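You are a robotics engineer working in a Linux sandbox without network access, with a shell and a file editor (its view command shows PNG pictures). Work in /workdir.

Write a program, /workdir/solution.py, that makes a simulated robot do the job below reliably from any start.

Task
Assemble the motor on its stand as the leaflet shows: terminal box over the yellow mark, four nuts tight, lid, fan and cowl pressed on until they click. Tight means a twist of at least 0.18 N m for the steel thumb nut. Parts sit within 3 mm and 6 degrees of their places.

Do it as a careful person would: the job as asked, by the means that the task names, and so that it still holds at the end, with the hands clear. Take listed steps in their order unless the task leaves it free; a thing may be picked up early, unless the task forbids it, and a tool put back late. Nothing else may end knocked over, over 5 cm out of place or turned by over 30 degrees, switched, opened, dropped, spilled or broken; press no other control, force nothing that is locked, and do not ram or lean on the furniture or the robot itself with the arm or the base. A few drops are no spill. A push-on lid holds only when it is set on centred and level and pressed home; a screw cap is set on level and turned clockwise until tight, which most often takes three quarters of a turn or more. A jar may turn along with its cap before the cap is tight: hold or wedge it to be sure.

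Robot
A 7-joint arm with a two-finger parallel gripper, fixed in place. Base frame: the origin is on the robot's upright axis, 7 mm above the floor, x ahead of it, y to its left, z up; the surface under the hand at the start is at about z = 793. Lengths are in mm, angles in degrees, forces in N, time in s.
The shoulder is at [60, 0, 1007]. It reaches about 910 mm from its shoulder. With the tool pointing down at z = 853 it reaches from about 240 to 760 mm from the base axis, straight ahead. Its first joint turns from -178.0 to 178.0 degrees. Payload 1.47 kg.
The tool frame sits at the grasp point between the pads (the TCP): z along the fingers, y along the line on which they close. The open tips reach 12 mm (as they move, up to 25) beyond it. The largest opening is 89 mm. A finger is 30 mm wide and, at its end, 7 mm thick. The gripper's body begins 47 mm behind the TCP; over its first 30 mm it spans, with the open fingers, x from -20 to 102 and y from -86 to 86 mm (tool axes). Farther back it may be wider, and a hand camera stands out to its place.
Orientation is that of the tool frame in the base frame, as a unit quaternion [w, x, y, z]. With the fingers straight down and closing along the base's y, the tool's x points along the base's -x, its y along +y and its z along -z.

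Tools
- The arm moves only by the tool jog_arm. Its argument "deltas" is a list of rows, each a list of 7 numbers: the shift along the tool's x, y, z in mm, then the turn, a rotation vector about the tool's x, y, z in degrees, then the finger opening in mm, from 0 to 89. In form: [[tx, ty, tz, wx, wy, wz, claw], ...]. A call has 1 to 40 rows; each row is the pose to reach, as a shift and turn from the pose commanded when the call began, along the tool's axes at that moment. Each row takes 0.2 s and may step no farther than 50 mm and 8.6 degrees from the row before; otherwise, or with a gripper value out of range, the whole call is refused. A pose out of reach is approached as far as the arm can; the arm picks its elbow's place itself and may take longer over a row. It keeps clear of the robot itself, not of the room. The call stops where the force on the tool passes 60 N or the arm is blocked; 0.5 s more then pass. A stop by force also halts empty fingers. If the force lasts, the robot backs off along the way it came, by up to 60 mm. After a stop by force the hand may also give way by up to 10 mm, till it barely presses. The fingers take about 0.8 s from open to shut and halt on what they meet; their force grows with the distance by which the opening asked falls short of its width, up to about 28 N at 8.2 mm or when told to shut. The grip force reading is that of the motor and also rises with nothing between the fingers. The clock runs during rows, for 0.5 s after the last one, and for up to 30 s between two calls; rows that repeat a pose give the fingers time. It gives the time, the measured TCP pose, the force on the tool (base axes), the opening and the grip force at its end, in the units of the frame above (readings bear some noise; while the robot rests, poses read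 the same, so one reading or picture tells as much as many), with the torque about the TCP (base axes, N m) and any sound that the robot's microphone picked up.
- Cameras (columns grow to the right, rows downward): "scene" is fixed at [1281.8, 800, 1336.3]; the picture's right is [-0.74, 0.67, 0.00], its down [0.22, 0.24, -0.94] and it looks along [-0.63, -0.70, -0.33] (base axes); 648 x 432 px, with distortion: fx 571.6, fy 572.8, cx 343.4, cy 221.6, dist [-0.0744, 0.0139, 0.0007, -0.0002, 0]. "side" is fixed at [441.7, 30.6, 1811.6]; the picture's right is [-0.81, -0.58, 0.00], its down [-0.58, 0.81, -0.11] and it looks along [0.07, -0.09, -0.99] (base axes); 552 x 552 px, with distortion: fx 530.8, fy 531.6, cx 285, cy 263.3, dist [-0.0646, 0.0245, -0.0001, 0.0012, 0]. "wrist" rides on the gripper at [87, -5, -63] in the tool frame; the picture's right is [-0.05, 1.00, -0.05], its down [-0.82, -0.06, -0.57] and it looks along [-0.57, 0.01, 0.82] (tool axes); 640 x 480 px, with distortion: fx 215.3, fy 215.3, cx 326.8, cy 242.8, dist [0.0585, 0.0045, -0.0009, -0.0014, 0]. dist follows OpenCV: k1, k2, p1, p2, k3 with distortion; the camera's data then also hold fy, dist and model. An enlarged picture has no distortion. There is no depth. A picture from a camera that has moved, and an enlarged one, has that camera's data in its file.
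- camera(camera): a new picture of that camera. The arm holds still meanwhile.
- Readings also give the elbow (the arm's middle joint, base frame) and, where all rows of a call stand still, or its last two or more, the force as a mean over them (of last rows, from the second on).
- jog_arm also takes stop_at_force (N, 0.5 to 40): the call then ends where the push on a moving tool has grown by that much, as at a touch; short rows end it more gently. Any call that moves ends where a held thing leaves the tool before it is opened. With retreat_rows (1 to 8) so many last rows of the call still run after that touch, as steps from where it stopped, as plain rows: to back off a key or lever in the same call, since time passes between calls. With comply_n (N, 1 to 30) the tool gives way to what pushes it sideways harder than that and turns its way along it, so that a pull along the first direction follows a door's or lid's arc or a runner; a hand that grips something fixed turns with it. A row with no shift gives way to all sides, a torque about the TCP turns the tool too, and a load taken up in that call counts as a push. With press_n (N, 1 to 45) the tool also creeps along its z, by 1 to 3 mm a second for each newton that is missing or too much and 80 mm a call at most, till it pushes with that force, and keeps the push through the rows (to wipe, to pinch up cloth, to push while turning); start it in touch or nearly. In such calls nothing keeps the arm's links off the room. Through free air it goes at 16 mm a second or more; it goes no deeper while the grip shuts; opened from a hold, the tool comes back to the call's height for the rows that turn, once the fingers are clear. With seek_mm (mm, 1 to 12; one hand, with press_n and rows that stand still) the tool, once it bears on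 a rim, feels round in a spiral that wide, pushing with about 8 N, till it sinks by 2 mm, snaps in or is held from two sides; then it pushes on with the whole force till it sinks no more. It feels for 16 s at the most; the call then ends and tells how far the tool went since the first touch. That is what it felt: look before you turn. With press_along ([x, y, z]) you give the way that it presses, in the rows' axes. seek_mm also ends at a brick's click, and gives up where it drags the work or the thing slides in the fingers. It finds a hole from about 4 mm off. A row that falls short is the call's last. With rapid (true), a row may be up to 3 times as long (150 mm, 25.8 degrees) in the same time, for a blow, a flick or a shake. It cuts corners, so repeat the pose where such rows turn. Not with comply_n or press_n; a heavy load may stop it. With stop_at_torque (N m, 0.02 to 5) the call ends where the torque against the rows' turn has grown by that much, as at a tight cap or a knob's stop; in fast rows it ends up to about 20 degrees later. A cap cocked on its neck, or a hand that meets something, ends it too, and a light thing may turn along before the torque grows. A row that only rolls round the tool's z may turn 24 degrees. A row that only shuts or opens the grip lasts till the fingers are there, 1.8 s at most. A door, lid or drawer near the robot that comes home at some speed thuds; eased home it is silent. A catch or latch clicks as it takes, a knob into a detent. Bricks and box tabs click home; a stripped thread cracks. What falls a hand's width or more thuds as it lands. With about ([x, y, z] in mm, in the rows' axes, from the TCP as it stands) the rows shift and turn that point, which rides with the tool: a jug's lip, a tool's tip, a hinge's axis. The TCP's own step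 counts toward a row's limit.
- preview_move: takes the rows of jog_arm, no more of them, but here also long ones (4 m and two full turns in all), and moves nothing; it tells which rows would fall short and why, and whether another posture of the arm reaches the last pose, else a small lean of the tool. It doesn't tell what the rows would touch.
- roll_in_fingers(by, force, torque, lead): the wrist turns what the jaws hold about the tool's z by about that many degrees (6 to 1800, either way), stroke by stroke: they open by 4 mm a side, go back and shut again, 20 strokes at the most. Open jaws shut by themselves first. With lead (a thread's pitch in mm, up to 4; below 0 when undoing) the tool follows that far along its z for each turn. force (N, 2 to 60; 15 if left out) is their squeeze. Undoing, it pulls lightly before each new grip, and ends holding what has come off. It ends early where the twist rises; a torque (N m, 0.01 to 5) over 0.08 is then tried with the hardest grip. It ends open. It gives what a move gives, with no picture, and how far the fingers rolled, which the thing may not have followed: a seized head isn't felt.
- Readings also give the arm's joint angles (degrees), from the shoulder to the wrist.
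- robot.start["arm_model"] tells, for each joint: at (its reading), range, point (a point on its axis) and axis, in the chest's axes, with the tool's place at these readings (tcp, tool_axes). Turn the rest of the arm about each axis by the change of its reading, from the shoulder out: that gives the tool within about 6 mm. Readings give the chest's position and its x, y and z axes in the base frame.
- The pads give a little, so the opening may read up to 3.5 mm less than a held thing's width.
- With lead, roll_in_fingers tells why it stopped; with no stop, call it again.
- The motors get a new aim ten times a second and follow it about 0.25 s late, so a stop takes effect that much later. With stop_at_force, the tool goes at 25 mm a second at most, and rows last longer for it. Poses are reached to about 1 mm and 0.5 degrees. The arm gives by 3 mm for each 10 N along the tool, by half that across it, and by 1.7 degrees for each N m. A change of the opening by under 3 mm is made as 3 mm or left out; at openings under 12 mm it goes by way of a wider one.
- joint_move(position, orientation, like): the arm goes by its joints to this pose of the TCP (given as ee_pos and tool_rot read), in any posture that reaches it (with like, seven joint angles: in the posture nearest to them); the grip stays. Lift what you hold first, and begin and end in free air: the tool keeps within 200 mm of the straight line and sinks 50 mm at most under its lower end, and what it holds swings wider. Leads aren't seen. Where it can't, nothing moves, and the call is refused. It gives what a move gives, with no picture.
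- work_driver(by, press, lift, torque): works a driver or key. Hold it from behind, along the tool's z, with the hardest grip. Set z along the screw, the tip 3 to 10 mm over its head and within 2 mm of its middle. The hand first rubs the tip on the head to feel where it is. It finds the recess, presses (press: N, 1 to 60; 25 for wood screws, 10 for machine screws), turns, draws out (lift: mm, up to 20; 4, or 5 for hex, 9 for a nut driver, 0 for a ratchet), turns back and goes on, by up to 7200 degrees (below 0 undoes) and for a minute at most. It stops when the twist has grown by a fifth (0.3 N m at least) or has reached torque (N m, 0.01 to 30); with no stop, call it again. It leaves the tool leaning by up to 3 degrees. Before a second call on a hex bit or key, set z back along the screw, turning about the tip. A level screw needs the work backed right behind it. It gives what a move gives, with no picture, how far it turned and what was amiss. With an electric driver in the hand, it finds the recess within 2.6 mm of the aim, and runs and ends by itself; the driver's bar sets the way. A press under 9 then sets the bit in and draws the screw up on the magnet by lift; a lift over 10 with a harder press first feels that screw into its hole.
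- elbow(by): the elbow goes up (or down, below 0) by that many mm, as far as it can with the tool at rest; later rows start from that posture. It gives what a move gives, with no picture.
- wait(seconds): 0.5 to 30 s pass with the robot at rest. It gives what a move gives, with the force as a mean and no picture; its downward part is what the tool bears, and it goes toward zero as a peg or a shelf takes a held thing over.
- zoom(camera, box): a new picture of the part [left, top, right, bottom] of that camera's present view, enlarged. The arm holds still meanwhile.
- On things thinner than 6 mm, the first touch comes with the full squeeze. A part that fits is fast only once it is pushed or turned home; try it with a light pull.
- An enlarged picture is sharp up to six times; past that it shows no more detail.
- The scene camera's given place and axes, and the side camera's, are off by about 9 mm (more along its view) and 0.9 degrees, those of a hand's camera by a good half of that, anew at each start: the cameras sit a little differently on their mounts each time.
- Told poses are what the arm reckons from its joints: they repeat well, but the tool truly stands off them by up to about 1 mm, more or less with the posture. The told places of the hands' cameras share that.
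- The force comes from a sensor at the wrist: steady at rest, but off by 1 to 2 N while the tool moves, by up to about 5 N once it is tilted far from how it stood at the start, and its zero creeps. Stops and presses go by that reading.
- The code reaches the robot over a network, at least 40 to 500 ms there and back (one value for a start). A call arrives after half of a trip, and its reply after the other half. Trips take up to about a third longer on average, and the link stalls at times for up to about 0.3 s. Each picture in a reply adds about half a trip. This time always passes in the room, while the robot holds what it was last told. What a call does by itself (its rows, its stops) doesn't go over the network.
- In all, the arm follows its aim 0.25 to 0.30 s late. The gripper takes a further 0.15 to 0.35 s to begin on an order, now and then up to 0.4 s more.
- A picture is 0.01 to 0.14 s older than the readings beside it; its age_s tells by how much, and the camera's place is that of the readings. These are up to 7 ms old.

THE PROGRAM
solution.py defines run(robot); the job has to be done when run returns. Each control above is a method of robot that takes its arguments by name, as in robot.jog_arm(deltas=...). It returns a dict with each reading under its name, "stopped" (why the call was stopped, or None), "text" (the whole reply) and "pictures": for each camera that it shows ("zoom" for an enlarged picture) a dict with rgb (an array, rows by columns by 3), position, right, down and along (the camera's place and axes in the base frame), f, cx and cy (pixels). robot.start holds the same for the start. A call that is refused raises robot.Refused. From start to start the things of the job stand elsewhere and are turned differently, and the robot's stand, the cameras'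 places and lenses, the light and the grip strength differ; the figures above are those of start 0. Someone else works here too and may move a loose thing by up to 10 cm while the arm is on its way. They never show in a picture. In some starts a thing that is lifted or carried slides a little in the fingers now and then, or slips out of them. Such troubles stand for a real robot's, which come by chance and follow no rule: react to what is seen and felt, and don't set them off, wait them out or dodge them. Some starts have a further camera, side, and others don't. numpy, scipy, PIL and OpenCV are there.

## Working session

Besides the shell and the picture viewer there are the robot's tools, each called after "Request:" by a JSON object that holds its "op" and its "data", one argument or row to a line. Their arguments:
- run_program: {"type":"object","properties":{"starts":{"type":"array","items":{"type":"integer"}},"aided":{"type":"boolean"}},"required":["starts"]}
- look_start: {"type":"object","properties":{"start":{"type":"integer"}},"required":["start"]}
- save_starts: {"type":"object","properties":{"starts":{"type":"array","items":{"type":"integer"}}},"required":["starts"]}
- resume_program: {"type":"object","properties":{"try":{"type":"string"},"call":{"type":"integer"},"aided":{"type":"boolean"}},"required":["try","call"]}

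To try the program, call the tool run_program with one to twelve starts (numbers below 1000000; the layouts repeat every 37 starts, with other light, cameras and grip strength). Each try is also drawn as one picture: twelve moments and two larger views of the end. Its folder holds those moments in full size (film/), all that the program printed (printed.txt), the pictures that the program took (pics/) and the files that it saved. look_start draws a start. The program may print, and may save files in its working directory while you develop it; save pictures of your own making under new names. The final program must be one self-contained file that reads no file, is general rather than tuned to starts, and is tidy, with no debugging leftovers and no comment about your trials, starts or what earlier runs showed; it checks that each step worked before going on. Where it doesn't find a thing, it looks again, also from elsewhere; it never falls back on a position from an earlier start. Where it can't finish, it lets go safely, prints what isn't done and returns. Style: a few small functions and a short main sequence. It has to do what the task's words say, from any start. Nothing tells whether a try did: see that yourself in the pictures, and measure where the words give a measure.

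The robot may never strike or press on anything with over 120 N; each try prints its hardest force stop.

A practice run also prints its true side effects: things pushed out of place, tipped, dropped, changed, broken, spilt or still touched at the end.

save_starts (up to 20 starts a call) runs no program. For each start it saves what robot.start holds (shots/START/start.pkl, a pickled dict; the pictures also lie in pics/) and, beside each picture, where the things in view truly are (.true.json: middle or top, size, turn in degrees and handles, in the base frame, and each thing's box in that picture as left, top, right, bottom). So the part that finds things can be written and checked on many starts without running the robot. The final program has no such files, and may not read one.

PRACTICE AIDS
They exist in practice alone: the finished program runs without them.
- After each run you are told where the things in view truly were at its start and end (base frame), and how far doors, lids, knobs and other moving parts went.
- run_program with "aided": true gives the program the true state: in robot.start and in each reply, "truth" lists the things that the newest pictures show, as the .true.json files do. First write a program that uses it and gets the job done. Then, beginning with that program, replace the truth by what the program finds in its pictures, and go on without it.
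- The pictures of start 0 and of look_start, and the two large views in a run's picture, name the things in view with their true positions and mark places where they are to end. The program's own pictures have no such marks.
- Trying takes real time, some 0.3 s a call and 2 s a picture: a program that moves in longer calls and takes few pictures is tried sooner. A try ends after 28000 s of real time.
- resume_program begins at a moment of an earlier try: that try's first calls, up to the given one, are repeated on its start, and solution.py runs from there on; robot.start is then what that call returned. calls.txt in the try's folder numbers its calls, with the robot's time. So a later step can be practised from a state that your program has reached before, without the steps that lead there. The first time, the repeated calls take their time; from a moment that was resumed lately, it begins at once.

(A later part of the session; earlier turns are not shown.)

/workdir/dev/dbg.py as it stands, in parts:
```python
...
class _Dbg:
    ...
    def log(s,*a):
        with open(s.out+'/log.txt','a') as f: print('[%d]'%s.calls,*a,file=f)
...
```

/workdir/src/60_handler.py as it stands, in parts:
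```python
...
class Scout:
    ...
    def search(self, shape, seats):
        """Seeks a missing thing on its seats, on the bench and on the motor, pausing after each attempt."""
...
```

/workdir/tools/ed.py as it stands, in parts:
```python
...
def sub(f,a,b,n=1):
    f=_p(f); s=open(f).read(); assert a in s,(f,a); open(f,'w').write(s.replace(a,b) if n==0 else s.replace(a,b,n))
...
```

```bash
cd /workdir && cat src/70_job.py; cat dev/dbg.py
```

```text
SNUG, TIGHT, WELL_TIGHT = 0.11, 0.18, 0.26  # N m
PITCH, TRIES = 1.0, 10
SEATED, STROKES = (1.5, 1.5, 1.5, 2, 2, 2), (turn(z=60), turn(z=-60))
POKES = [shift(*carry(turn(z=angle), [radius, 0, 0])) for radius, count in ((0, 2), (1.2, 5), (2.4, 9))
         for angle in np.arange(count) * 720 / count]
THUMBS = {LID: grasps(0, 28, 28, (90, 270), STEEP, (1, -1)), FAN: grasps(0, 26, 26, ROUND, STEEP),
          COWL: grasps(0, 42, 42, ROUND, STEEP), BEARING: grasps(4.5, 11, 11, ROUND, STEEP)}


class Fitter(Handler):
    """Builds the motor."""

    idle_twist = 0.0

    def pose_of(self, seat):
        base = self.bench.all_of(seat.base)[0].pose
        return shift(*carry(base, seat.at)) @ turn(z=heading(base[:3, 0]))

    def sits(self, part, seat, proud=0.0):
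        """Whether a part is on its seat, or no more than that height proud of it."""
        miss = inverse(self.pose_of(seat)) @ part.pose
        miss[2, 3] -= np.clip(miss[2, 3], 0, proud)
        yaw = wrap(heading(miss[:3, 0]), part.shape.period) if part.shape.period > 45 else 0
        DBG.log('sits?', part.shape.name, miss[:3, 3], 'tilt %.1f yaw %.1f score %.2f' % (angle_between(miss[:3, 2], UP), yaw, part.score))  #DBG
        return part.score > SEEN and norm(miss[:3, 3]) < 3.2 and angle_between(miss[:3, 2], UP) < 4.5 and abs(yaw) < 3

    def find(self, seat):
        """The part for a seat."""
        seats = [IN_HOLDER] * (seat.shape is ROTOR and not self.bench.missing(HOLDER)) + [seat] * (seat is not IN_HOLDER)
        return self.locate(seat.shape, *map(self.pose_of, seats))

    def plan_for(self, part, seat):
        choices = [grasp for grasp in GRASPS[part.shape] if grasp.seats or seat is IN_HOLDER]
        ways = [shift(z=seat.hover), *STROKES * (part.shape is NUT)]
        choice = plan(self.bench, part, choices, turns_of(part.shape, self.pose_of(seat)), ways)
        DBG.plan('seat on ' + seat.base.name, part, choice)  #DBG
        return choice

    def would_do(self, part, seat, pose):
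        """Whether the part could be taken to its seat from that pose."""
        now, part.pose = part.pose, pose
        choice, part.pose = self.plan_for(part, seat), now
        return choice is not None

    def fetch(self, part, seat):
        """Picks a part up so that it can go on its seat, by way of another place if need be. Gives its pose there."""
        for _ in range(5):
            choice = self.plan_for(part, seat)
            if choice:
                self.pick_up(part, choice[0])
                return choice[1]
            if part.shape is ROTOR and seat is not IN_HOLDER:
                self.stand_rotor_up(part)
            else:
                self.move_aside(part, partial(self.would_do, part, seat))
            part = self.find(seat)
        raise Trouble(f"the {part.shape.name} cannot be gripped as it has to be")

    def line_up(self, seat, place):
        """Brings the load over its seat, going by pictures of both. Gives the pose it is to end in."""
        base, spin = self.bench.all_of(seat.base)[0], inverse(self.pose_of(seat)) @ place
        self.go(within_reach(self.tool_for(place, seat.hover)))
        self.check_load()
        seen = self.see(replace(base, play=FIRM if base.shape is not STATOR else (1, 1, 0, 0, 0, 3)), base)
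        DBG.log('base moved', six_of(inverse(base.pose) @ seen.pose))  #DBG
        if seen.score > SURE:
            base.pose = seen.pose
        place = self.pose_of(seat) @ spin
        self.arm.move(within_reach(self.tool_for(place, seat.hover)))
        return place

    def insert(self, seat, place):
        """Lowers the load onto its seat, trying round about where it catches on a rim."""
        def gap():
            return (self.arm.pose @ self.load.pose)[2, 3] - place[2, 3]

        for offset in 2 * POKES:
            if offset is POKES[0]:
                place = self.line_up(seat, place)
            else:
                self.arm.follow([shift(z=2.5) @ self.arm.aim, self.tool_for(offset @ place, gap() + 2.5)])
            self.arm.feel(self.tool_for(offset @ place, -2.5), seat.force)
            DBG.log('gap %.1f' % gap(), self.arm.force, (self.arm.pose @ self.load.pose - place)[:2, 3])  #DBG
            if not self.holds():
                break
            if seat.slack < gap() < seat.mouth:
                self.arm.press(-UP, 14, lambda: gap() < seat.mouth - 10)
            if gap() < max(seat.slack, seat.mouth):
                return shift(z=gap() * (gap() > seat.slack)) @ place
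        raise Trouble(f"the {seat.shape.name} does not go onto its seat")

    def put_on(self, part, seat):
        """Puts a loose part on its seat unless it is there already."""
        if self.sits(part, seat, seat.mouth):
            return part
        return self.confirm(self.release(self.insert(seat, self.fetch(part, seat)), SEATED), seat, seat.mouth)

    def confirm(self, part, seat, proud=0.0):
        """Makes sure by sight that a part is on its seat."""
        seen = self.see(replace(part, play=SEATED), part)
        if self.sits(seen, seat, proud) and seen.score > SURE and part.shape is not STATOR:
            return part
        part = self.inspect(part)
        if not part or not self.sits(part, seat, proud):
            raise Trouble(f"the {seat.shape.name} is not on its seat")
        return part

    def stand_rotor_up(self, rotor):
        if self.bench.missing(HOLDER):
            self.move_aside(rotor)
            self.survey([])
            raise Trouble("the rotor holder was not to be seen")
        self.put_on(rotor, IN_HOLDER)

    def clear_stand(self):
        """A rotor that leans on something might topple or be in the way, so it goes into its holder early."""
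        if any(abs(rotor.pose[2, 2]) > 0.15 for rotor in self.bench.all_of(ROTOR)):
            self.stand_rotor_up(self.find(IN_HOLDER))

    def install(self, seat):
        part = self.put_on(self.find(seat), seat)
        if seat.clicks or seat.mouth:
            self.press_home(part, seat)
            part = self.confirm(part, seat)
        self.bench.loose.remove(part)
        self.bench.motor.append(part)
        self.arm.clicked = False

    def press_home(self, part, seat):
        """Presses on a part with the finger tips, slanting inward so that the motor does not tip."""
        def is_home():
            return self.arm.clicked if seat.clicks else self.arm.pose[2, 3] < (home @ choice[0].pose)[2, 3] - 1.5

        home = shift(z=self.pose_of(seat)[2, 3] - part.pose[2, 3]) @ part.pose
        choice = plan(self.bench, part, THUMBS[part.shape], [home])
        if not choice:
            raise Trouble(f"the {part.shape.name} is out of reach")
        self.arm.feel(shift(z=home[2, 3] - part.pose[2, 3] - 8) @ self.reach_for(part, choice[0]), 4)
        overhang = (self.bench.motor[0].middle - part.middle) * [1, 1, 0]
        self.arm.press(overhang / 230 - UP, 52, is_home)
        self.arm.grip(1.6 * choice[0].opening)
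        self.draw_back()
        part.pose = home
        if seat.clicks and not self.arm.clicked:
            raise Trouble(f"the {part.shape.name} does not click")

    def room_to_turn(self, tool, stud, way):
        """How far the tool can turn about a stud: anticlockwise for way 1, clockwise for -1."""
        points = self.bench.skin(*self.bench.motor)
        for angle in range(8, 329, 8):
            turned = about(stud, turn(z=way * angle)) @ tool
            if strain(turned) + crowding(turned, 32, points, self.bench.level) == np.inf:
                break
        return angle - 8

    def grasp_to_turn(self, nut):
        choice = plan(self.bench, nut, [grasp for grasp in GRASPS[NUT] if grasp.seats], [nut.pose], STROKES)
        if not choice:
            raise Trouble("a nut is out of reach")
        return choice[0]

    def take_hold(self):
        self.idle_twist = self.arm.torque[2]
        self.arm.grip(0)
        if abs(self.arm.opening - 23.7) > 3:
            raise Trouble("the nut is not between the fingers")

    def screw(self, stud, angle, **options):
        """Turns the gripped nut clockwise, stroke by stroke. Tells whether it went all the way."""
        arm = self.arm
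        while angle > 0:
            if self.room_to_turn(arm.aim, stud, -1) < min(angle + 24, 100):
                arm.grip(arm.opening + 2 * GAP)
                arm.send(arm.helix(stud, self.room_to_turn(arm.aim, stud, 1)))
                self.take_hold()
            stroke = min(angle, max(8, self.room_to_turn(arm.aim, stud, -1) - 16))
            if not arm.send(arm.helix(stud, -stroke, PITCH), **options):
                return False
            angle -= stroke
        return True

    def run_nut_on(self, seat):
        """Starts a nut on its stud and runs it down to just above the shield."""
        stud = self.pose_of(seat)[:3, 3]
        if any(norm((nut.middle - stud)[:2]) < 9 for nut in self.bench.motor):
            return
        nut = self.find(seat)
        if self.sits(nut, seat):
            self.take(nut, self.grasp_to_turn(nut))
            place = nut.pose
        else:
            place = self.fetch(nut, seat)
            place = self.insert(seat, place @ turn(z=self.room_to_turn(self.tool_for(place, seat.hover), stud, 1) - 8))
        stud = self.carried(self.arm.aim)[0].middle
        self.arm.move(shift(z=-3.5) @ self.arm.aim)
        self.screw(stud, min(290, self.room_to_turn(self.arm.aim, stud, -1) - 24))
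        threaded = shift(z=self.arm.pose[2, 3] - self.arm.aim[2, 3]) @ self.arm.aim
        self.arm.move(threaded)
        if not self.arm.feel(shift(z=6) @ threaded, 3):
            raise Trouble("the nut did not catch the thread")
        self.arm.move(threaded)
        nut, self.load = Thing(NUT, shift(z=-5) @ place), None
        self.bench.motor.append(nut)
        free = self.screw(stud, 1700, stop_at_torque=0.1)
        DBG.log('run down', free, self.arm.pose[2, 3] - threaded[2, 3], self.arm.force, self.arm.torque)  #DBG
        self.draw_back()

    def tighten(self, nut, goal):
        """Turns a nut until it takes that twist, or the pads keep slipping over it. Gives the angle that it gave."""
        if self.arm.feel(self.reach_for(nut, self.grasp_to_turn(nut)), 7):
            raise Trouble("something is in the way of a nut")
        self.take_hold()
        angle, slips, twists = 0, 0, [0.05]
        while twists[-1] < goal and slips < (8 if max(twists) > TIGHT + 0.03 else 30) and len(twists) < 200:
            step = 20 if max(twists[-2:]) < 0.045 and not slips else 6
            self.screw(nut.middle, step)
            twists.append(self.arm.torque[2] - self.idle_twist)
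            slips += twists[-1] < max(twists[-4:]) - 0.12
            angle += step * (not slips)
        DBG.log('twists', angle, np.array(twists[1:][-12:]), self.arm.force, slips, len(twists))  #DBG
        self.draw_back()
        if max(twists) < min(goal, TIGHT):
            raise Trouble("a nut does not get tight")
        return angle - 18 * bool(slips)

    def tighten_nuts(self):
        """Goes round the nuts crosswise, first to snug them, then until none of them gives any more."""
        nuts = self.bench.all_of(NUT)
        for nut, goal in zip(2 * nuts, 4 * [SNUG] + 4 * [WELL_TIGHT]):
            self.tighten(nut, goal)
        for _ in range(3):
            if max(self.tighten(nut, WELL_TIGHT) for nut in nuts) <= 30:
                break

    def persist(self, step, *arguments):
        """Tries a step until it works, asking less of the pictures each time in case the light is poor."""
        for attempt in range(TRIES):
            self.plain_enough = SEEN * max(0.8 ** attempt, 0.4)
            try:
                DBG.step(step.__name__, arguments)  #DBG
                return step(*arguments)
            except self.mishaps:
                DBG.trouble(sys.exc_info()[1], self)  #DBG
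                self.recover()
                if attempt == TRIES - 1:
                    raise


def run(robot):
    robot = Spy(robot)  #DBG
    fitter = Fitter(robot)
    steps = [("finding the parts", fitter.get_bearings), ("clearing the stand", fitter.clear_stand)]
    steps += [(seat.shape.name, fitter.install, seat) for seat in BODY]
    steps += [(seat.shape.name, fitter.run_nut_on, seat) for seat in NUT_SEATS]
    steps += [("tightening the nuts", fitter.tighten_nuts)]
    steps += [(seat.shape.name, fitter.install, seat) for seat in COVERS]
    steps = DBG.select(fitter, steps)  #DBG
    for done, (_, *step) in enumerate(steps):
        try:
            fitter.persist(*step)
            DBG.save(fitter)  #DBG
        except fitter.mishaps as trouble:
            print(f"Stopped because {trouble}. Not done:", ", ".join(name for name, *_ in steps[done:]))
            break
    with suppress(*fitter.mishaps):
        fitter.arm.rise(80)
    DBG.end(fitter)  #DBG
import os, pickle, time, sys
np.set_printoptions(precision=2, suppress=True, linewidth=200)
class _Dbg:
    n=0; k=0; clock=0; troubles=0; calls=0; on=True; t0=time.time(); truth=None; quiet=0; out='.'
    def log(s,*a):
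        with open(s.out+'/log.txt','a') as f: print('[%d]'%s.calls,*a,file=f)
    def fit(s,t,views,screens):
        if not s.on or s.quiet or sys._getframe(2).f_code.co_name in('<genexpr>','<listcomp>','best_of','update'): return
        s.n+=1; os.makedirs(s.out+'/fit',exist_ok=True); pose=t.pose
        s.log('fit%03d'%s.n,t.shape.name,pose[:3,3],'yaw %.1f tilt %.1f score %.2f'%(heading(pose[:3,0]),angle_between(pose[:3,2],UP),t.score),sys._getframe(2).f_code.co_name)
        for k,v in enumerate(views[-2:]):
            im=v.picture['rgb'][...,::-1].copy(); 
            for _,e in sights_of(t,np.r_[t.edges,t.shape.fine],[v],screens):
              for u in trace(v,inverse(v.pose)@pose,e)[0]: cv2.circle(im,(int(u.real*16),int(u.imag*16)),22,(0,255,0),-1,cv2.LINE_AA,4)
            cv2.imwrite(s.out+'/fit/%03d_%d_c%d.jpg'%(s.n,k,s.calls),im)
    def plan(s,what,part,choice):
        if not choice: return s.log('PLAN',what,part.shape.name,'none')
        g,p=choice; f=lambda T:'r%d att %s bend %d'%(norm((T[:3,3]-SHOULDER)[:2]),attitude_of(T).round(),posture_of(T)[2])
        s.log('PLAN',what,part.shape.name,'w',g.width,'tilt',g.tilt,'cost %.1f'%s.cost,f(part.pose@g.pose),'->',f(p@g.pose),'tip %d'%angle_between(p[:3,2],UP))
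    def keep(s,thing,views,bench):
        if s.on and s.out=='.':
            T=lambda L:[(t.shape.name,t.pose,t.play,t.score) for t in L]
            pickle.dump(dict(thing=T([thing]),motor=T(bench.motor),loose=T(bench.loose),used=bench.used,views=[(v.picture,inverse(v.told)@v.pose,v.carrier.pose) for v in views]),open('insp_c%d.pkl'%s.calls,'wb'))
    def step(s,n,a): s.log('STEP',s.k,n,[x.shape.name for x in a],'sim %d real %d'%(s.clock,time.time()-s.t0))
    def trouble(s,t,f):
        import traceback
        m='TROUBLE step %d call %d: %s <%s>'%(s.k,s.calls,str(t)[:200],' '.join(x.name for x in traceback.extract_tb(t.__traceback__)[1:])); s.log(m,f.arm.text[-200:] if f.arm.stopped else ''); print(m[:150]); s.troubles+=1
        if s.troubles>=MAXT: s.end(f); raise SystemExit
    def select(s,f,steps):
        if RESUME:
            d=pickle.load(open(RESUME,'rb')); SH={x.name:x for x in [*KIT,STAND]}; T=lambda L:[Thing(SH[n],*r) for n,*r in L]
            f.bench=Bench(T(d['motor'])[0]); f.bench.motor,f.bench.loose,f.bench.used,f.eye.correction,f.arm.claw,s.k=T(d['motor']),T(d['loose']),d['used'],d['c'],d['claw'],d['k']; f.surveys=1; f.home=f.eye.post(f.bench.motor[0].pose[:3,3],470,20)
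        return steps[s.k:LAST]
    def save(s,f):
        s.k+=1; T=lambda L:[(t.shape.name,t.pose,t.play,t.score) for t in L]
        pickle.dump(dict(motor=T(f.bench.motor),loose=T(f.bench.loose),used=f.bench.used,c=f.eye.correction,claw=f.arm.claw,k=s.k),open('st%02d_c%d.pkl'%(s.k,s.calls),'wb'))
    def end(s,f): print('steps',s.k,'sim %d real %d'%(s.clock,time.time()-s.t0)); s.log('END')
DBG=_Dbg()
_STD=('stopped','text','clock','ee_pos','tool_rot','contact_force','ft_torque','opening','grasp_force','joint angles','elbow',"joints allow a turn about the tool's z of",'chest position','chest axes','truth','pictures','arm_model','mean force')
class Spy:
    def __init__(s,r): s._r=r; s.start=r.start; s.Refused=r.Refused; s._f=open('trace.txt','w'); DBG.truth=r.start.get('truth')
    def __getattr__(s,n):
        f=getattr(s._r,n)
        def g(**kw):
            r=f(**kw); DBG.calls+=1
            if r.get('truth'): DBG.truth=r['truth']
            k={a:b for a,b in kw.items() if a!='deltas'}
            if 'deltas' in kw: k['n']=len(kw['deltas']); k['d']=np.round(kw['deltas'][-1],1).tolist()
            ex={a:str(b)[:150] for a,b in r.items() if a not in _STD}
            if 'ee_pos' in r:
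                DBG.clock=r['clock']
                print(DBG.calls,n,k,'->',r['clock'],r['ee_pos'],'F',r.get('mean force',r['contact_force']),r['ft_torque'],'o',r['opening'],r['grasp_force'],[round(j) for j in r['joint angles']],ex,file=s._f,flush=True)
                ex={a:b for a,b in ex.items() if 'changed by as much' not in b and a!='stops so far'}
                if ex: DBG.log('   !',n,ex)
            else: print(DBG.calls,n,k,r['text'][:150] if n!='zoom' else '',file=s._f,flush=True)
            return r
        return g
```

```bash
cd /workdir && ls runs | tail -15; cat tools/lg.sh; grep -n "STEP 6" -A75 runs/049_start52/log.txt | cut -c1-170 | head -130
```

```text
047_start66
047_start73
048_start42
049_start45
049_start46
049_start47
049_start48
049_start50
049_start52
049_start54
049_start61
049_start62
049_start63
049_start75
049_start76
#!/bin/bash
# lg.sh run from to [pattern to drop]
awk -v a=$2 -v b=$3 '{n=substr($1,2)+0; if(n>=a&&n<=b)print}' /workdir/runs/$1/log.txt | grep -v "${4:-bench}" | sed 's/  */ /g; s/\[ /[/g' | cut -c1-${W:-170}
94:[155] STEP 6 install ['rotor'] sim 388 real 1096
95-[157] bench leaflet 1.10 shield 1.10 cowl 1.22 bearing 1.12 fan 1.04 holder 1.11 rotor 1.24 nut 1.22 nut 1.16 nut 1.05 nut 1.08 missing []
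96-[163] hunches 90:1.06 90:1.06 90:1.02 90:1.01 89:0.99 82:0.54 81:0.51 65:0.23 65:0.23 39:0.18 8:0.16 43:0.16 19:0.16 24:0.15 14:0.14 11:0.11 14:0.11 1:0.09 26:0.09 52:
97-[163] ends [0.96, -0.21]
98-[163] hunches 90:1.06
99-[163] fit034 rotor [332.96 498.31 825.91] yaw 100.3 tilt 90.4 score 1.06 revisit
100-[163] sits? rotor [-171.4    15.27   -3.08] tilt 90.4 yaw 0.0 score 1.06
101-[163] PLAN seat on stand rotor none
102-[163] sits? rotor [-21.64 309.08  13.44] tilt 90.4 yaw 0.0 score 1.06
103-[163] PLAN seat on rotor holder rotor none
104-[163] PLAN seat on rotor holder rotor w 37 tilt -65 cost 13.6 r351 att [-13. -22. 149.] bend 16 -> r596 att [ 62.  19. 107.] bend 110 tip 0
105-[163] PLAN aside rotor w 37 tilt 95 cost 13.6 r519 att [-3.  3. 44.] bend 51 -> r358 att [  2.   4. -30.] bend 44 tip 89
106-[165] fit035 rotor [333.1  498.49 825.95] yaw 100.2 tilt 90.4 score 1.10 see
107-[169] fit036 rotor [333.92 498.62 825.95] yaw 99.8 tilt 90.4 score 0.81 take
108-[169] fit037 rotor [334.04 498.35 825.15] yaw -78.5 tilt 89.8 score 0.85 take
109-[169] took rotor opening 37.2 off [-0.55 -0.07  0.48 -0.07 -0.01  0.31]
110-[180] hunches 90:1.12 90:1.12 90:1.12 90:1.02 90:1.02 87:0.80 66:0.15 55:0.14 40:0.09 16:0.08 11:0.08 54:0.07 44:0.07 9:-0.02 27:-0.02 18:-0.16 19:-0.34
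111-[180] ends [0.77, -0.04]
112-[180] hunches 90:1.12
113-[180] fit038 rotor [460.06 121.58 825.32] yaw 48.7 tilt 90.0 score 1.12 revisit
114-[180] PLAN seat on rotor holder rotor w 37 tilt -65 cost 13.6 r353 att [-13. -22. 149.] bend 16 -> r596 att [ 62.  19. 107.] bend 110 tip 0
115-[184] fit039 rotor [459.88 121.53 825.37] yaw 48.7 tilt 90.0 score 1.14 see
116-[188] fit040 rotor [459.67 121.85 825.37] yaw 48.8 tilt 90.0 score 0.39 take
117-[188] fit041 rotor [460.04 121.22 820.36] yaw 170.5 tilt 84.9 score 0.25 take
118-[188] took rotor opening 36.3 off [-0.08 -0.08  0.3   0.03 -0.02  0.14]
119-[191] fit042 rotor [562.23 307.03 867.69] yaw 136.0 tilt 7.5 score 0.88 check_load
120-[191] slid 4.01 [ 6.76 -0.36  0.9  -0.13 -2.46  0.01] opening 36.3
121-[192] fit043 rotor holder [572.16 299.58 806.97] yaw 46.1 tilt 0.0 score 0.70 see
122-[192] base moved [ 1.09 -1.08  0.   -0.    0.    0.02]
123-[194] gap 39.7 [-0.8 -0.4 -3.2] [0.06 0.13]
124-[196] gap 39.8 [-0.5 -0.2 -3.4] [ 0.69 -0.06]
125-[198] gap 39.9 [-0.9 -0.1 -3.5] [1.78 0.17]
126-[200] gap 39.5 [-0.9  0.  -3.3] [-0.47 -0.01]
127-[202] gap 39.7 [-0.9 -0.1 -3.5] [ 1.07 -1.37]
128-[204] gap 39.6 [-0.8 -0.2 -3.3] [0.97 0.96]
129-[206] gap 39.9 [-0.9  0.  -3.1] [-0.6  -0.92]
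130-[208] gap 39.8 [-1.   0.2 -3.4] [3.16 0.15]
131-[210] gap 39.6 [-0.8  0.  -3.1] [0.59 2.04]
132-[212] gap 39.7 [-0.7  0.  -3.7] [-2.01  0.84]
133-[214] gap 39.6 [-0.7 -0.3 -3.4] [-0.72 -2.08]
134-[216] gap 39.6 [-0.8 -0.5 -3.3] [ 2.36 -1.95]
135-[218] gap 39.6 [-0.8 -0.1 -3. ] [2.01 1.39]
136-[220] gap 39.6 [-1.2  0.1 -3.1] [-1.04  2.05]
137-[222] gap 39.6 [-0.7 -0.2 -3.4] [-1.99 -1.31]
138-[224] gap 39.7 [-0.9  0.  -3.6] [ 0.76 -2.65]
139-[226] fit044 rotor [568.37 302.01 866.83] yaw 136.0 tilt 5.3 score 0.93 check_load
140-[226] slid 0.32 [-0.05 -0.1  -0.37 -0.15 -0.07  0.  ] opening 36.3
141-[227] fit045 rotor holder [571.91 299.41 806.97] yaw 46.1 tilt 0.0 score 0.31 see
142-[227] base moved [-0.3   0.06  0.   -0.    0.    0.  ]
143-[229] gap 39.7 [-0.9 -0.1 -3.6] [ 0.37 -0.52]
144-[231] gap 39.6 [-0.7  0.1 -3.3] [ 0.47 -1.02]
145-[233] gap 39.7 [-0.9 -0.1 -2.8] [ 1.37 -0.62]
146-[235] gap 39.5 [-0.8 -0.2 -3.6] [-0.63  0.28]
147-[237] gap 39.9 [-0.8 -0.2 -3.3] [ 0.74 -1.75]
148-[239] gap 39.6 [-0.9 -0.2 -3.2] [0.36 0.95]
149-[241] gap 39.8 [-0.9 -0.3 -3.5] [-0.04 -1.05]
150-[243] gap 39.8 [-1.1 -0.2 -3.3] [ 2.76 -0.55]
151-[245] gap 39.6 [-0.7 -0.1 -3.5] [1.06 2.05]
152-[247] gap 39.5 [-0.8  0.  -3.8] [-2.34  0.45]
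153-[249] gap 39.7 [-1.  -0.2 -3.5] [-0.94 -2.05]
154-[251] gap 39.7 [-0.6  0.  -3.4] [ 1.36 -2.02]
155-[253] gap 39.6 [-0.8 -0.1 -3.2] [1.65 1.12]
156-[255] gap 39.7 [-0.7  0.  -3.3] [-1.45  1.72]
157-[257] gap 39.6 [-0.8  0.2 -3.4] [-2.95 -1.78]
158-[259] gap 39.9 [-0.9  0.1 -3.8] [ 0.35 -2.98]
159-[259] TROUBLE step 6 call 259: the rotor does not go onto its seat <install put_on fetch stand_rotor_up put_on insert> 0.0, -0.0001], [0.0, 1.0, 0.0], [0.0001, 0.0, 1
160-stopped in row 5: the force on the tool changed by as much as was asked; the commanded pose now lies on the row's line, as far along as the tool got
161:[266] STEP 6 install ['rotor'] sim 653 real 1463
162-[272] hunches 90:1.06 90:1.06 90:1.06 90:1.05 85:0.75 82:0.61 11:0.19 33:0.14 23:0.13 6:0.13 42:0.11 7:0.07 42:-0.05 10:-0.17 34:-0.23 60:-0.24 29:-0.42 9:-0.50
163-[272] ends [0.9, -0.14]
164-[272] hunches 90:1.06
165-[272] fit046 rotor [341.14 170.47 824.74] yaw -43.9 tilt 89.8 score 1.06 revisit
166-[272] sits? rotor [  87.04 -186.62   -4.25] tilt 89.8 yaw 0.0 score 1.06
167-[272] PLAN seat on stand rotor none
168-[272] sits? rotor [-253.21   76.99   12.27] tilt 89.8 yaw 0.0 score 1.06
169-[272] PLAN seat on rotor holder rotor w 37 tilt -55 cost 12.6 r361 att [ 30.  18. -59.] bend 69 -> r586 att [ 49. -26.  62.] bend 58 tip 0
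170-[274] fit047 rotor [341.73 170.7  824.82] yaw -44.3 tilt 89.8 score 1.04 see
171-[278] fit048 rotor [341.37 170.39 824.82] yaw -44.2 tilt 89.8 score 0.93 take
172-[278] fit049 rotor [341.59 170.16 825.68] yaw 145.8 tilt 90.2 score 0.86 take
173-[278] took rotor opening 36.3 off [ 0.54 -0.35  0.42  0.37 -0.09 -0.1 ]
174-[281] fit050 rotor [572.35 298.53 867.27] yaw 91.0 tilt 0.8 score 1.11 check_load
175-[281] slid 0.46 [-0.42 -0.22  0.35  0.04  0.14 -0.  ] opening 36.3
176-[282] fit051 rotor holder [572.17 299.58 806.97] yaw 46.1 tilt 0.0 score 0.00 see
177-[282] base moved [ 0. -0.  0. -0. -0.  0.]
178-[284] gap 0.8 [-4.3  0.6 -4.9] [-1.36  0.36]
179-[287] fit052 rotor [571.66 299.63 813.77] yaw 91.1 tilt 0.1 score 1.25 see
180-[287] sits? rotor [-0.31  0.4   1.31] tilt 0.1 yaw 0.0 score 1.25
181-[293] hunches 0:1.16 0:1.14 11:0.33 62:0.20 36:0.19 13:0.12 71:0.07 18:0.06 10:0.05 19:-0.05 48:-0.35
182-[293] ends [1.13, 0.27]
183-[293] hunches 0:1.16
184-[293] fit053 rotor [570.88 299.99 812.53] yaw 3.5 tilt 0.3 score 1.16 revisit
185-[293] PLAN seat on stand rotor w 9.6 tilt 0 cost 0.2 r592 att [  0.   0. -12.] bend 67 -> r513 att [-0. -0. 41.] bend 64 tip 0
186-[295] fit054 rotor [570.71 300.22 812.56] yaw 3.6 tilt 0.3 score 1.26 see
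187-[299] fit055 rotor [570.54 300.31 812.56] yaw 3.5 tilt 0.3 score 1.14 take
188-[299] fit056 rotor [571.25 300.15 813.12] yaw 3.5 tilt 0.1 score 1.28 take
189-[299] took rotor opening 9.7 off [ 0.34  0.11  0.   -0.09 -0.04  0.03]
190-[302] fit057 rotor [430.67 356.2  943.54] yaw 69.3 tilt 0.2 score 0.80 check_load
191-[302] slid 0.36 [-0.74 -0.36 -0.98  0.07  0.12  0.  ] opening 9.7
192-[303] fit058 stand [430.13 356.14 806.99] yaw -50.5 tilt 0.0 score 0.97 see
193-[303] base moved [ 0.13  0.04  0.   -0.   -0.    0.05]
194-[305] gap -0.4 [-0.4 -0.2 -0.8] [0.63 0.51]
195-[308] fit059 rotor [430.66 356.85 829.94] yaw 69.5 tilt 0.1 score 0.86 see
196-[308] sits? rotor [-0.21  0.87  0.95] tilt 0.1 yaw 0.0 score 0.86
197-[308] STEP 7 install ['ball bearing'] sim 788 real 1657
198-[310] bench leaflet 1.10 shield 1.10 cowl 1.22 bearing 1.13 fan 1.02 holder 1.11 nut 1.06 nut 1.21 nut 1.23 nut 1.08 missing []
199-[316] hunches 0:1.13 0:1.13 0:1.13 0:1.13 81:0.47 80:0.34 101:0.14
200-[316] hunches 0:1.13
201-[316] fit060 ball bearing [197.03 375.14 806.91] yaw 12.3 tilt 0.0 score 1.13 revisit
202-[316] sits? ball bearing [ -63.91  224.97 -116.58] tilt 0.0 yaw 0.0 score 1.13
203-[316] PLAN seat on rotor ball bearing w 30 tilt 0 cost 3.3 r399 att [-0. -0.  2.] bend 38 -> r513 att [-0. -0. 71.] bend 62 tip 0
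204-[318] fit061 ball bearing [197.24 375.35 806.91] yaw 12.3 tilt 0.0 score 1.15 see
205-[322] fit062 ball bearing [197.44 375.43 806.91] yaw 12.3 tilt 0.0 score 1.12 take
206-[322] fit063 ball bearing [197.44 375.45 806.92] yaw 12.3 tilt 0.0 score 1.12 take
207-[322] took ball bearing opening 29.9 off [ 0.51 -0.13  0.22  0.02  0.16 -0.09]
208-[325] fit064 ball bearing [430.75 356.36 987.22] yaw 54.5 tilt 0.2 score 1.10 check_load
209-[325] slid 0.46 [ 0.11 -0.35  0.19  0.07 -0.04  0.  ] opening 29.9
210-[326] fit065 rotor [430.57 356.65 828.99] yaw 69.5 tilt 0.0 score 0.83 see
211-[326] base moved [ 0.64 -0.24  0.    0.    0.   -0.  ]
212-[328] gap 40.8 [-0.1 -0.1  0. ] [0.24 0.3 ]
213-[332] pressed [-0.64 -1.02 14.36] [ 0.2  0.  -2. ] None
214-[336] fit066 ball bearing [431.06 356.46 962.38] yaw 54.5 tilt 0.2 score 1.14 see
215-[336] sits? ball bearing [-0.01 -0.52  0.  ] tilt 0.2 yaw 0.0 score 1.14
216-[338] fit067 ball bearing [430.72 356.36 962.31] yaw 54.5 tilt 0.0 score 1.14 see
217-[352] pressed [ 0.53  0.97 34.49] [ -0.6  -0.5 -39.5] None
218-[356] fit068 ball bearing [430.13 356.06 923.33] yaw 54.5 tilt 0.2 score 1.14 see
219-[356] sits? ball bearing [-0.71  0.21 -0.16] tilt 0.2 yaw 0.0 score 1.14
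220-[356] STEP 8 install ['end shield'] sim 887 real 1820
221-[358] bench leaflet 1.10 shield 1.06 cowl 1.19 fan 1.02 holder 1.11 nut 1.06 nut 1.21 nut 1.23 nut 1.09 missing []
222-[364] hunches 0:1.15 0:1.15 0:1.15 0:1.14 180:0.43
223-[364] hunches 0:1.14 180:0.43 180:0.43
```

```bash
cd /workdir && cat > tmp/q.py <<'E'
import glob,re
rows=[]
for f in sorted(glob.glob('runs/04[4-9]_*/log.txt')):
    L=open(f).read().split('\n')
    for i,l in enumerate(L):
        if ' took ' in l:
            m=re.search(r'score (-?[\d.]+)',L[i-1]); m0=re.search(r'score (-?[\d.]+)',L[i-2])
            if not m or not m0: continue
            s=float(m.group(1))
            nxt=[x for x in L[i+1:i+8] if 'check_load' in x or 'slid' in x][:2]
            rows.append((s,float(m0.group(1)),f.split('/')[1],l[:40],[re.sub(r' +',' ',x)[-70:] for x in nxt]))
print(len(rows))
for r in sorted(rows)[:25]: print(r)
E
python3 tmp/q.py; cat tools/ed.py
```

```text
761
(0.0, 0.78, '049_start54', '[416] took thumb nut opening 24.1 off [-', [])
(0.18, 0.75, '046_start15', '[976] took thumb nut opening 25.9 off [ ', [])
(0.25, 0.39, '049_start52', '[188] took rotor opening 36.3 off [-0.08', [' rotor [562.23 307.03 867.69] yaw 136.0 tilt 7.5 score 0.88 check_load', '[191] slid 4.01 [ 6.76 -0.36 0.9 -0.13 -2.46 0.01] opening 36.3'])
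(0.27, 0.09, '047_start39', '[61] took ball bearing opening 28.9 off ', [])
(0.3, 0.24, '044_start16', '[753] took rotor opening 37.1 off [ 0.7 ', [' rotor [565.52 141.04 850.61] yaw 104.5 tilt 8.0 score 0.60 check_load', '[757] slid 1.94 [ 0.23 -0.05 -1.13 -0.06 1.13 0.1 ] opening 37.1'])
(0.35, 0.75, '046_start23', '[216] took rotor opening 36.4 off [ 0.52', [])
(0.38, 0.34, '044_start29', '[316] took thumb nut opening 23.1 off [-', [])
(0.46, 0.54, '049_start45', '[137] took terminal board opening 20.0 o', [])
(0.5, 0.46, '044_start29', '[607] took thumb nut opening 26.0 off [-', [])
(0.52, 0.28, '047_start41', '[196] took rotor opening 37.2 off [-0.24', ['rotor [ 156.65 -572.85 864.76] yaw 16.8 tilt 2.1 score 0.79 check_load', '[199] slid 2.82 [-7.45 -0.03 -1.42 -0.01 5.74 -0.02] opening 37.2'])
(0.53, 0.47, '049_start45', '[258] took rotor opening 37.2 off [-0.62', ['4 rotor [541.65 357.35 860.44] yaw 92.7 tilt 1.1 score 0.80 check_load', '[261] slid 1.13 [-2.47 0.1 -0.78 0.28 1.38 -0.01] opening 36.8'])
(0.54, 0.51, '046_start15', '[957] took thumb nut opening 25.9 off [-', [])
(0.55, 0.46, '046_start28', '[228] took rotor opening 36.5 off [ 0.76', ['6 rotor [628.78 221.98 865.72] yaw 60.9 tilt 0.3 score 0.96 check_load', '[231] slid 0.62 [-0.8 -0.16 -0.25 0.07 0.31 -0.02] opening 36.5'])
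(0.56, 0.4, '046_start15', '[186] took rotor opening 36.4 off [ 0.06', [' rotor [568.81 299.72 865.68] yaw 123.3 tilt 0.8 score 1.01 check_load', '[189] slid 0.65 [-1.16 -0.01 -0.35 -0.08 0.51 0.04] opening 36.4'])
(0.56, 0.54, '045_start7', '[604] took thumb nut opening 24.0 off [-', ['umb nut [667.11 350.75 965.33] yaw 28.2 tilt 2.4 score 0.29 check_load', '[607] slid 0.56 [-0.14 -0.43 0.11 0.24 0.06 -0.5 ] opening 24.0'])
(0.6, 0.35, '047_start66', '[340] took thumb nut opening 23.7 off [-', [])
(0.6, 0.55, '049_start48', '[175] took rotor opening 36.5 off [ 0.13', ['038 rotor [658.13 75.7 857.87] yaw 46.4 tilt 0.4 score 0.83 check_load', '[178] slid 0.51 [-0.28 -0.06 -1.03 0.02 0.26 -0. ] opening 36.5'])
(0.6, 0.61, '045_start7', '[583] took thumb nut opening 23.7 off [ ', ['umb nut [666.77 350.19 963.69] yaw 43.1 tilt 2.5 score 0.37 check_load', '[586] slid 0.24 [ 0.12 0.05 -0.2 0.18 0.03 -0.41] opening 23.7'])
(0.62, 0.53, '047_start57', '[179] took rotor opening 37.2 off [ 0.04', ['42 rotor [531.52 317.55 857.47] yaw 3.5 tilt 0.3 score 1.02 check_load', '[182] slid 0.19 [-0.22 -0.04 0.01 0.06 0.09 0. ] opening 37.2'])
(0.64, 0.54, '047_start53', '[212] took rotor opening 36.3 off [ 1.4 ', [' rotor [561.14 138.14 849.34] yaw 102.5 tilt 0.5 score 0.73 check_load', '[215] slid 0.40 [ 0.56 0.2 -1.75 0.11 0.02 -0. ] opening 36.3'])
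(0.65, 0.52, '046_start34', '[195] took rotor opening 37.2 off [ 0.6 ', ['42 rotor [671.36 95.07 868.13] yaw 57.6 tilt 0.4 score 0.70 check_load', '[198] slid 0.24 [ 0.66 -0.06 -0.05 -0.09 -0.38 -0. ] opening 37.2'])
(0.65, 0.6, '046_start23', '[160] took rotor opening 37.2 off [-0.14', [' rotor [556.32 319.75 868.62] yaw 138.7 tilt 5.4 score 0.79 check_load', '[163] slid 3.07 [ 8.56 1.74 0.35 1.39 -5.27 -0.61] opening 37.2'])
(0.65, 0.73, '047_start43', '[263] took rotor opening 36.4 off [ 0.99', [' rotor [632.75 129.67 866.68] yaw 111.2 tilt 0.4 score 0.96 check_load', '[266] slid 3.34 [-4.36 0.04 0.62 0.28 4.68 0.02] opening 36.4'])
(0.67, 0.54, '046_start33', '[196] took rotor opening 37.2 off [-0.37', ['6 rotor [651.62 79.97 870.94] yaw 109.6 tilt 3.5 score 0.74 check_load', '[200] slid 2.45 [-2.34 -0.06 -0. 0.03 3.62 -0.03] opening 37.2'])
(0.67, 0.57, '045_start7', '[405] took thumb nut opening 23.2 off [ ', ['humb nut [601.8 383.05 964.59] yaw 73.0 tilt 2.3 score 0.90 check_load', '[408] slid 0.29 [ 0.09 -0.14 -0.29 0.07 0.27 -0.67] opening 23.2'])
import glob
def _p(f): return '/workdir/'+f if '/' in f else glob.glob('/workdir/src/%s*.py'%f[:2])[0]
def sub(f,a,b,n=1):
    f=_p(f); s=open(f).read(); assert a in s,(f,a); open(f,'w').write(s.replace(a,b) if n==0 else s.replace(a,b,n))
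def cut(f,a,b,new):
    f=_p(f); s=open(f).read(); i=s.index(a); j=s.index(b,i+1) if b else len(s); open(f,'w').write(s[:i]+new+s[j:])
```

```bash
cd /workdir && cat > tmp/q.py <<'E'
import glob,re,collections,numpy as np
D=collections.defaultdict(list)
for f in sorted(glob.glob('runs/04[4-9]_*/log.txt')):
    L=open(f).read().split('\n')
    for i,l in enumerate(L):
        if ' took ' in l:
            m=re.search(r'tilt ([\d.]+) score (-?[\d.]+)',L[i-1]); m0=re.search(r'tilt ([\d.]+) score (-?[\d.]+)',L[i-2])
            if not m or not m0: continue
            n=l.split('took ')[1].split(' opening')[0]
            d=abs(float(m.group(1))-float(m0.group(1)))
            D[n].append(d)
            nxt=[x for x in L[i+1:i+8] if 'check_load' in x or 'slid' in x][:2]
            if d>1.5 and nxt and n!='thumb nut': print(f.split('/')[1],n,'d %.1f'%d,m0.group(2),m.group(2),[re.sub(r' +',' ',x)[-62:] for x in nxt])
for n,v in D.items(): print(n,len(v),np.percentile(v,[50,90,97,100]).round(1))
E
python3 tmp/q.py
```

```text
044_start14 rotor d 5.9 0.10 1.00 ['591.75 154.12 863.14] yaw 119.6 tilt 1.5 score 0.76 check_load', '[196] slid 2.92 [-7.39 2.78 0.07 2.1 4.52 -1.02] opening 36.5']
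044_start14 cooling fan d 1.7 0.80 0.86 ['[505.45 272.15 996.23] yaw -8.3 tilt 2.0 score 1.09 check_load', '17] slid 0.29 [-0.47 -0.08 -0.06 -0.2 0.37 -0.14] opening 17.5']
044_start16 rotor d 8.9 0.24 0.30 ['565.52 141.04 850.61] yaw 104.5 tilt 8.0 score 0.60 check_load', '57] slid 1.94 [ 0.23 -0.05 -1.13 -0.06 1.13 0.1 ] opening 37.1']
044_start20 cooling fan d 1.6 0.93 0.99 ['[467.65 485.02 990.29] yaw 61.3 tilt 1.9 score 1.11 check_load', '138] slid 0.20 [-0.23 -0.19 -0.21 0.01 0.04 0.07] opening 18.0']
044_start31 cooling fan d 1.6 0.95 0.91 ['[468.94 419.84 987.46] yaw 82.9 tilt 2.5 score 0.83 check_load', '[691] slid 0.44 [-0.49 0.11 0.19 0.56 0.57 -0.27] opening 18.0']
045_start21 cooling fan d 1.7 1.07 1.04 ['[534.22 380.1 989.65] yaw -37.4 tilt 0.7 score 1.01 check_load', '[1012] slid 0.39 [ 0.63 1.46 1.01 0.87 -0.5 0.61] opening 17.6']
045_start22 rotor d 2.3 0.62 0.77 ['622.76 280.98 863.8 ] yaw 118.2 tilt 0.3 score 0.81 check_load', '306] slid 1.13 [-3.1 -0.15 -1.53 -0.17 2.08 0.09] opening 36.4']
045_start22 cooling fan d 1.7 0.97 0.92 ['517.37 434.32 998.31] yaw -14.5 tilt 1.7 score 0.93 check_load', '827] slid 0.12 [ 0.14 0.27 0.32 0.12 -0.04 -0.24] opening 17.7']
045_start27 rotor d 8.4 0.44 0.87 ['575.49 350.55 864.03] yaw 132.5 tilt 1.3 score 0.85 check_load', '267] slid 3.77 [-10.96 0.44 0.95 0.17 7.22 -0.11] opening 36.3']
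045_start35 cooling fan d 1.6 0.73 0.83 ['473.93 270.78 1001.68] yaw 33.7 tilt 1.9 score 0.97 check_load', '[643] slid 0.21 [-0.13 -0.12 0.12 0.04 0.2 0.03] opening 17.6']
046_start15 rotor d 1.6 0.40 0.56 ['568.81 299.72 865.68] yaw 123.3 tilt 0.8 score 1.01 check_load', '89] slid 0.65 [-1.16 -0.01 -0.35 -0.08 0.51 0.04] opening 36.4']
046_start18 rotor d 2.4 0.87 1.14 ['[482.43 438.14 852.84] yaw 63.0 tilt 0.7 score 1.24 check_load', '[219] slid 1.22 [-2.25 -1.7 -0.84 -0.96 1.7 -0.01] opening 9.7']
046_start18 cooling fan d 1.6 0.87 0.85 ['[324.38 467.45 987.89] yaw 49.5 tilt 4.6 score 0.83 check_load', '[726] slid 0.88 [ 1.53 0.31 1.52 -0.67 2.5 1.7 ] opening 17.6']
046_start19 cooling fan d 2.2 0.77 0.78 ['571.28 164.25 1002.04] yaw 82.5 tilt 3.0 score 0.85 check_load', '769] slid 0.30 [-0.01 -0.19 0.53 0.49 0.53 -0.67] opening 17.9']
046_start28 cooling fan d 2.1 0.88 0.93 ['510.54 329.77 1000.53] yaw 58.8 tilt 1.9 score 0.95 check_load', '824] slid 0.12 [-0.15 0.14 -0.29 0.04 0.02 -0.12] opening 17.7']
046_start30 cooling fan d 1.7 0.89 0.89 ['392.84 -273.13 998.01] yaw 68.4 tilt 1.8 score 1.08 check_load', '97] slid 0.49 [-0.19 0.52 -0.17 0.04 -0.06 -0.18] opening 17.6']
046_start33 cooling fan d 4.5 0.85 0.87 ['591.56 230.96 1003.88] yaw 63.6 tilt 1.6 score 1.06 check_load', '755] slid 0.73 [-1.11 0.55 -1.76 -1.48 -2.6 0.63] opening 17.6']
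047_start39 cooling fan d 1.9 0.83 0.85 ['[406.74 348.15 986.36] yaw 62.2 tilt 2.3 score 0.98 check_load', '[709] slid 0.19 [-0.3 0.24 -0.32 0.1 0.37 0.03] opening 17.6']
047_start41 rotor d 3.6 0.28 0.52 ['156.65 -572.85 864.76] yaw 16.8 tilt 2.1 score 0.79 check_load', '9] slid 2.82 [-7.45 -0.03 -1.42 -0.01 5.74 -0.02] opening 37.2']
047_start41 cooling fan d 4.6 0.72 0.78 ['340.23 -472.44 998.44] yaw 40.3 tilt 5.6 score 0.94 check_load', '713] slid 0.27 [ 0.01 1.29 -0.82 0.87 -0.05 0.01] opening 18.1']
047_start43 rotor d 5.1 0.73 0.65 ['632.75 129.67 866.68] yaw 111.2 tilt 0.4 score 0.96 check_load', '[266] slid 3.34 [-4.36 0.04 0.62 0.28 4.68 0.02] opening 36.4']
047_start43 cooling fan d 2.0 0.88 0.96 ['572.61 320.74 1000.45] yaw 44.0 tilt 1.7 score 0.91 check_load', '[747] slid 0.33 [ 0.51 0.01 0. 0. -0.31 -0.01] opening 17.6']
047_start44 cooling fan d 1.9 0.90 0.90 ['[615.71 333.72 997.66] yaw 18.1 tilt 4.4 score 0.95 check_load', '[768] slid 0.70 [ 1.12 -0.12 1.17 0. 2.42 -0.03] opening 18.0']
047_start49 cooling fan d 1.7 1.00 0.98 ['[344.84 428.1 991.01] yaw -23.5 tilt 1.3 score 0.85 check_load', '[677] slid 0.34 [ 0.45 2.09 2. 0.44 -0.13 0.02] opening 17.5']
047_start53 cooling fan d 2.0 0.96 0.98 [' [455.28 268.7 984.72] yaw 53.8 tilt 1.5 score 1.01 check_load', '40] slid 0.36 [ 0.85 -0.06 0.39 0.05 -0.11 -0.02] opening 18.0']
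049_start46 cooling fan d 1.7 0.90 0.84 ['[592.98 110.41 991.99] yaw 53.0 tilt 4.4 score 0.94 check_load', '[656] slid 0.59 [ 1.04 -0.5 1.66 1.3 2.28 0.03] opening 17.6']
049_start47 terminal board d 4.6 0.65 0.80 ['288.97 432.42 926.68] yaw -20.1 tilt 1.1 score 0.96 check_load', '4] slid 0.82 [ 0.11 -1.17 -1.25 3.72 -0.08 -0.06] opening 28.1']
049_start47 cooling fan d 2.0 0.92 0.97 [' [306.42 483.49 988.79] yaw 9.7 tilt 2.2 score 1.09 check_load', '[860] slid 0.55 [-0.2 0.18 -0.55 -0.04 0.02 0.04] opening 17.6']
049_start52 rotor d 5.1 0.39 0.25 ['562.23 307.03 867.69] yaw 136.0 tilt 7.5 score 0.88 check_load', '191] slid 4.01 [ 6.76 -0.36 0.9 -0.13 -2.46 0.01] opening 36.3']
049_start52 cooling fan d 2.0 0.77 0.83 [' 429.6 355.66 1001.14] yaw 24.4 tilt 2.0 score 0.95 check_load', '[754] slid 0.12 [ 0.04 0.01 0.18 -0.01 -0.06 0. ] opening 17.6']
049_start54 rotor d 2.5 0.71 0.80 [' [601.59 236.8 851.15] yaw 63.3 tilt 3.6 score 1.07 check_load', '221] slid 3.45 [-7.7 0.07 -1.67 -0.16 6.26 -0.01] opening 36.3']
049_start54 cooling fan d 1.6 0.84 0.85 ['[461.37 368.48 987.77] yaw 61.6 tilt 1.0 score 0.91 check_load', '01] slid 0.42 [ 1.86 -0.31 1.36 -0.16 -0.47 0.01] opening 17.8']
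049_start61 cooling fan d 2.0 0.99 0.94 [' [522.68 358.43 983.29] yaw 4.4 tilt 0.6 score 0.96 check_load', '[727] slid 3.56 [ 2.7 1.26 -2. 0.69 -1.21 0.01] opening 17.6']
049_start62 cooling fan d 1.6 0.81 0.80 ['[331.11 427.39 992.75] yaw 61.0 tilt 2.2 score 0.88 check_load', '[730] slid 0.29 [-0.17 0.13 -0.42 0.1 0.39 0.05] opening 17.5']
049_start63 cooling fan d 1.6 0.69 0.71 ['[295.09 491.14 991.01] yaw 57.4 tilt 1.0 score 0.94 check_load', '[698] slid 0.24 [ 1.25 0.35 1.06 0.2 -0.83 -0. ] opening 17.5']
049_start75 rotor d 9.8 0.85 1.13 ['[404.07 543.7 869.94] yaw 138.7 tilt 2.2 score 0.47 check_load', '[229] slid 3.65 [-10.86 0.13 1.33 -0. 7.22 -0.02] opening 36.4']
049_start75 cooling fan d 1.8 0.95 0.95 ['265.47 488.32 1004.41] yaw 12.2 tilt 1.8 score 0.99 check_load', '[775] slid 0.16 [-0.12 0.09 0.15 0.01 0.02 -0.01] opening 17.6']
049_start76 cooling fan d 1.6 0.83 0.83 ['[407.87 351.11 987.4 ] yaw 32.0 tilt 4.1 score 1.01 check_load', '[736] slid 0.81 [ 1.45 0.82 1.53 -1.28 2.24 0.02] opening 17.5']
ball bearing 103 [0.1 0.3 0.3 0.7]
stator 65 [0.2 0.4 0.6 0.7]
terminal board 51 [0.6 1.2 1.4 4.6]
terminal box lid 53 [0.2 0.7 1.2 2.1]
rotor 150 [0.4 4.3 5.1 9.8]
end shield 52 [0.1 0.3 0.4 0.5]
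thumb nut 202 [0.5 1.  2.1 3.5]
cooling fan 42 [1.6 2.  4.  4.6]
fan cowl 43 [0.2 0.3 0.3 0.4]
```

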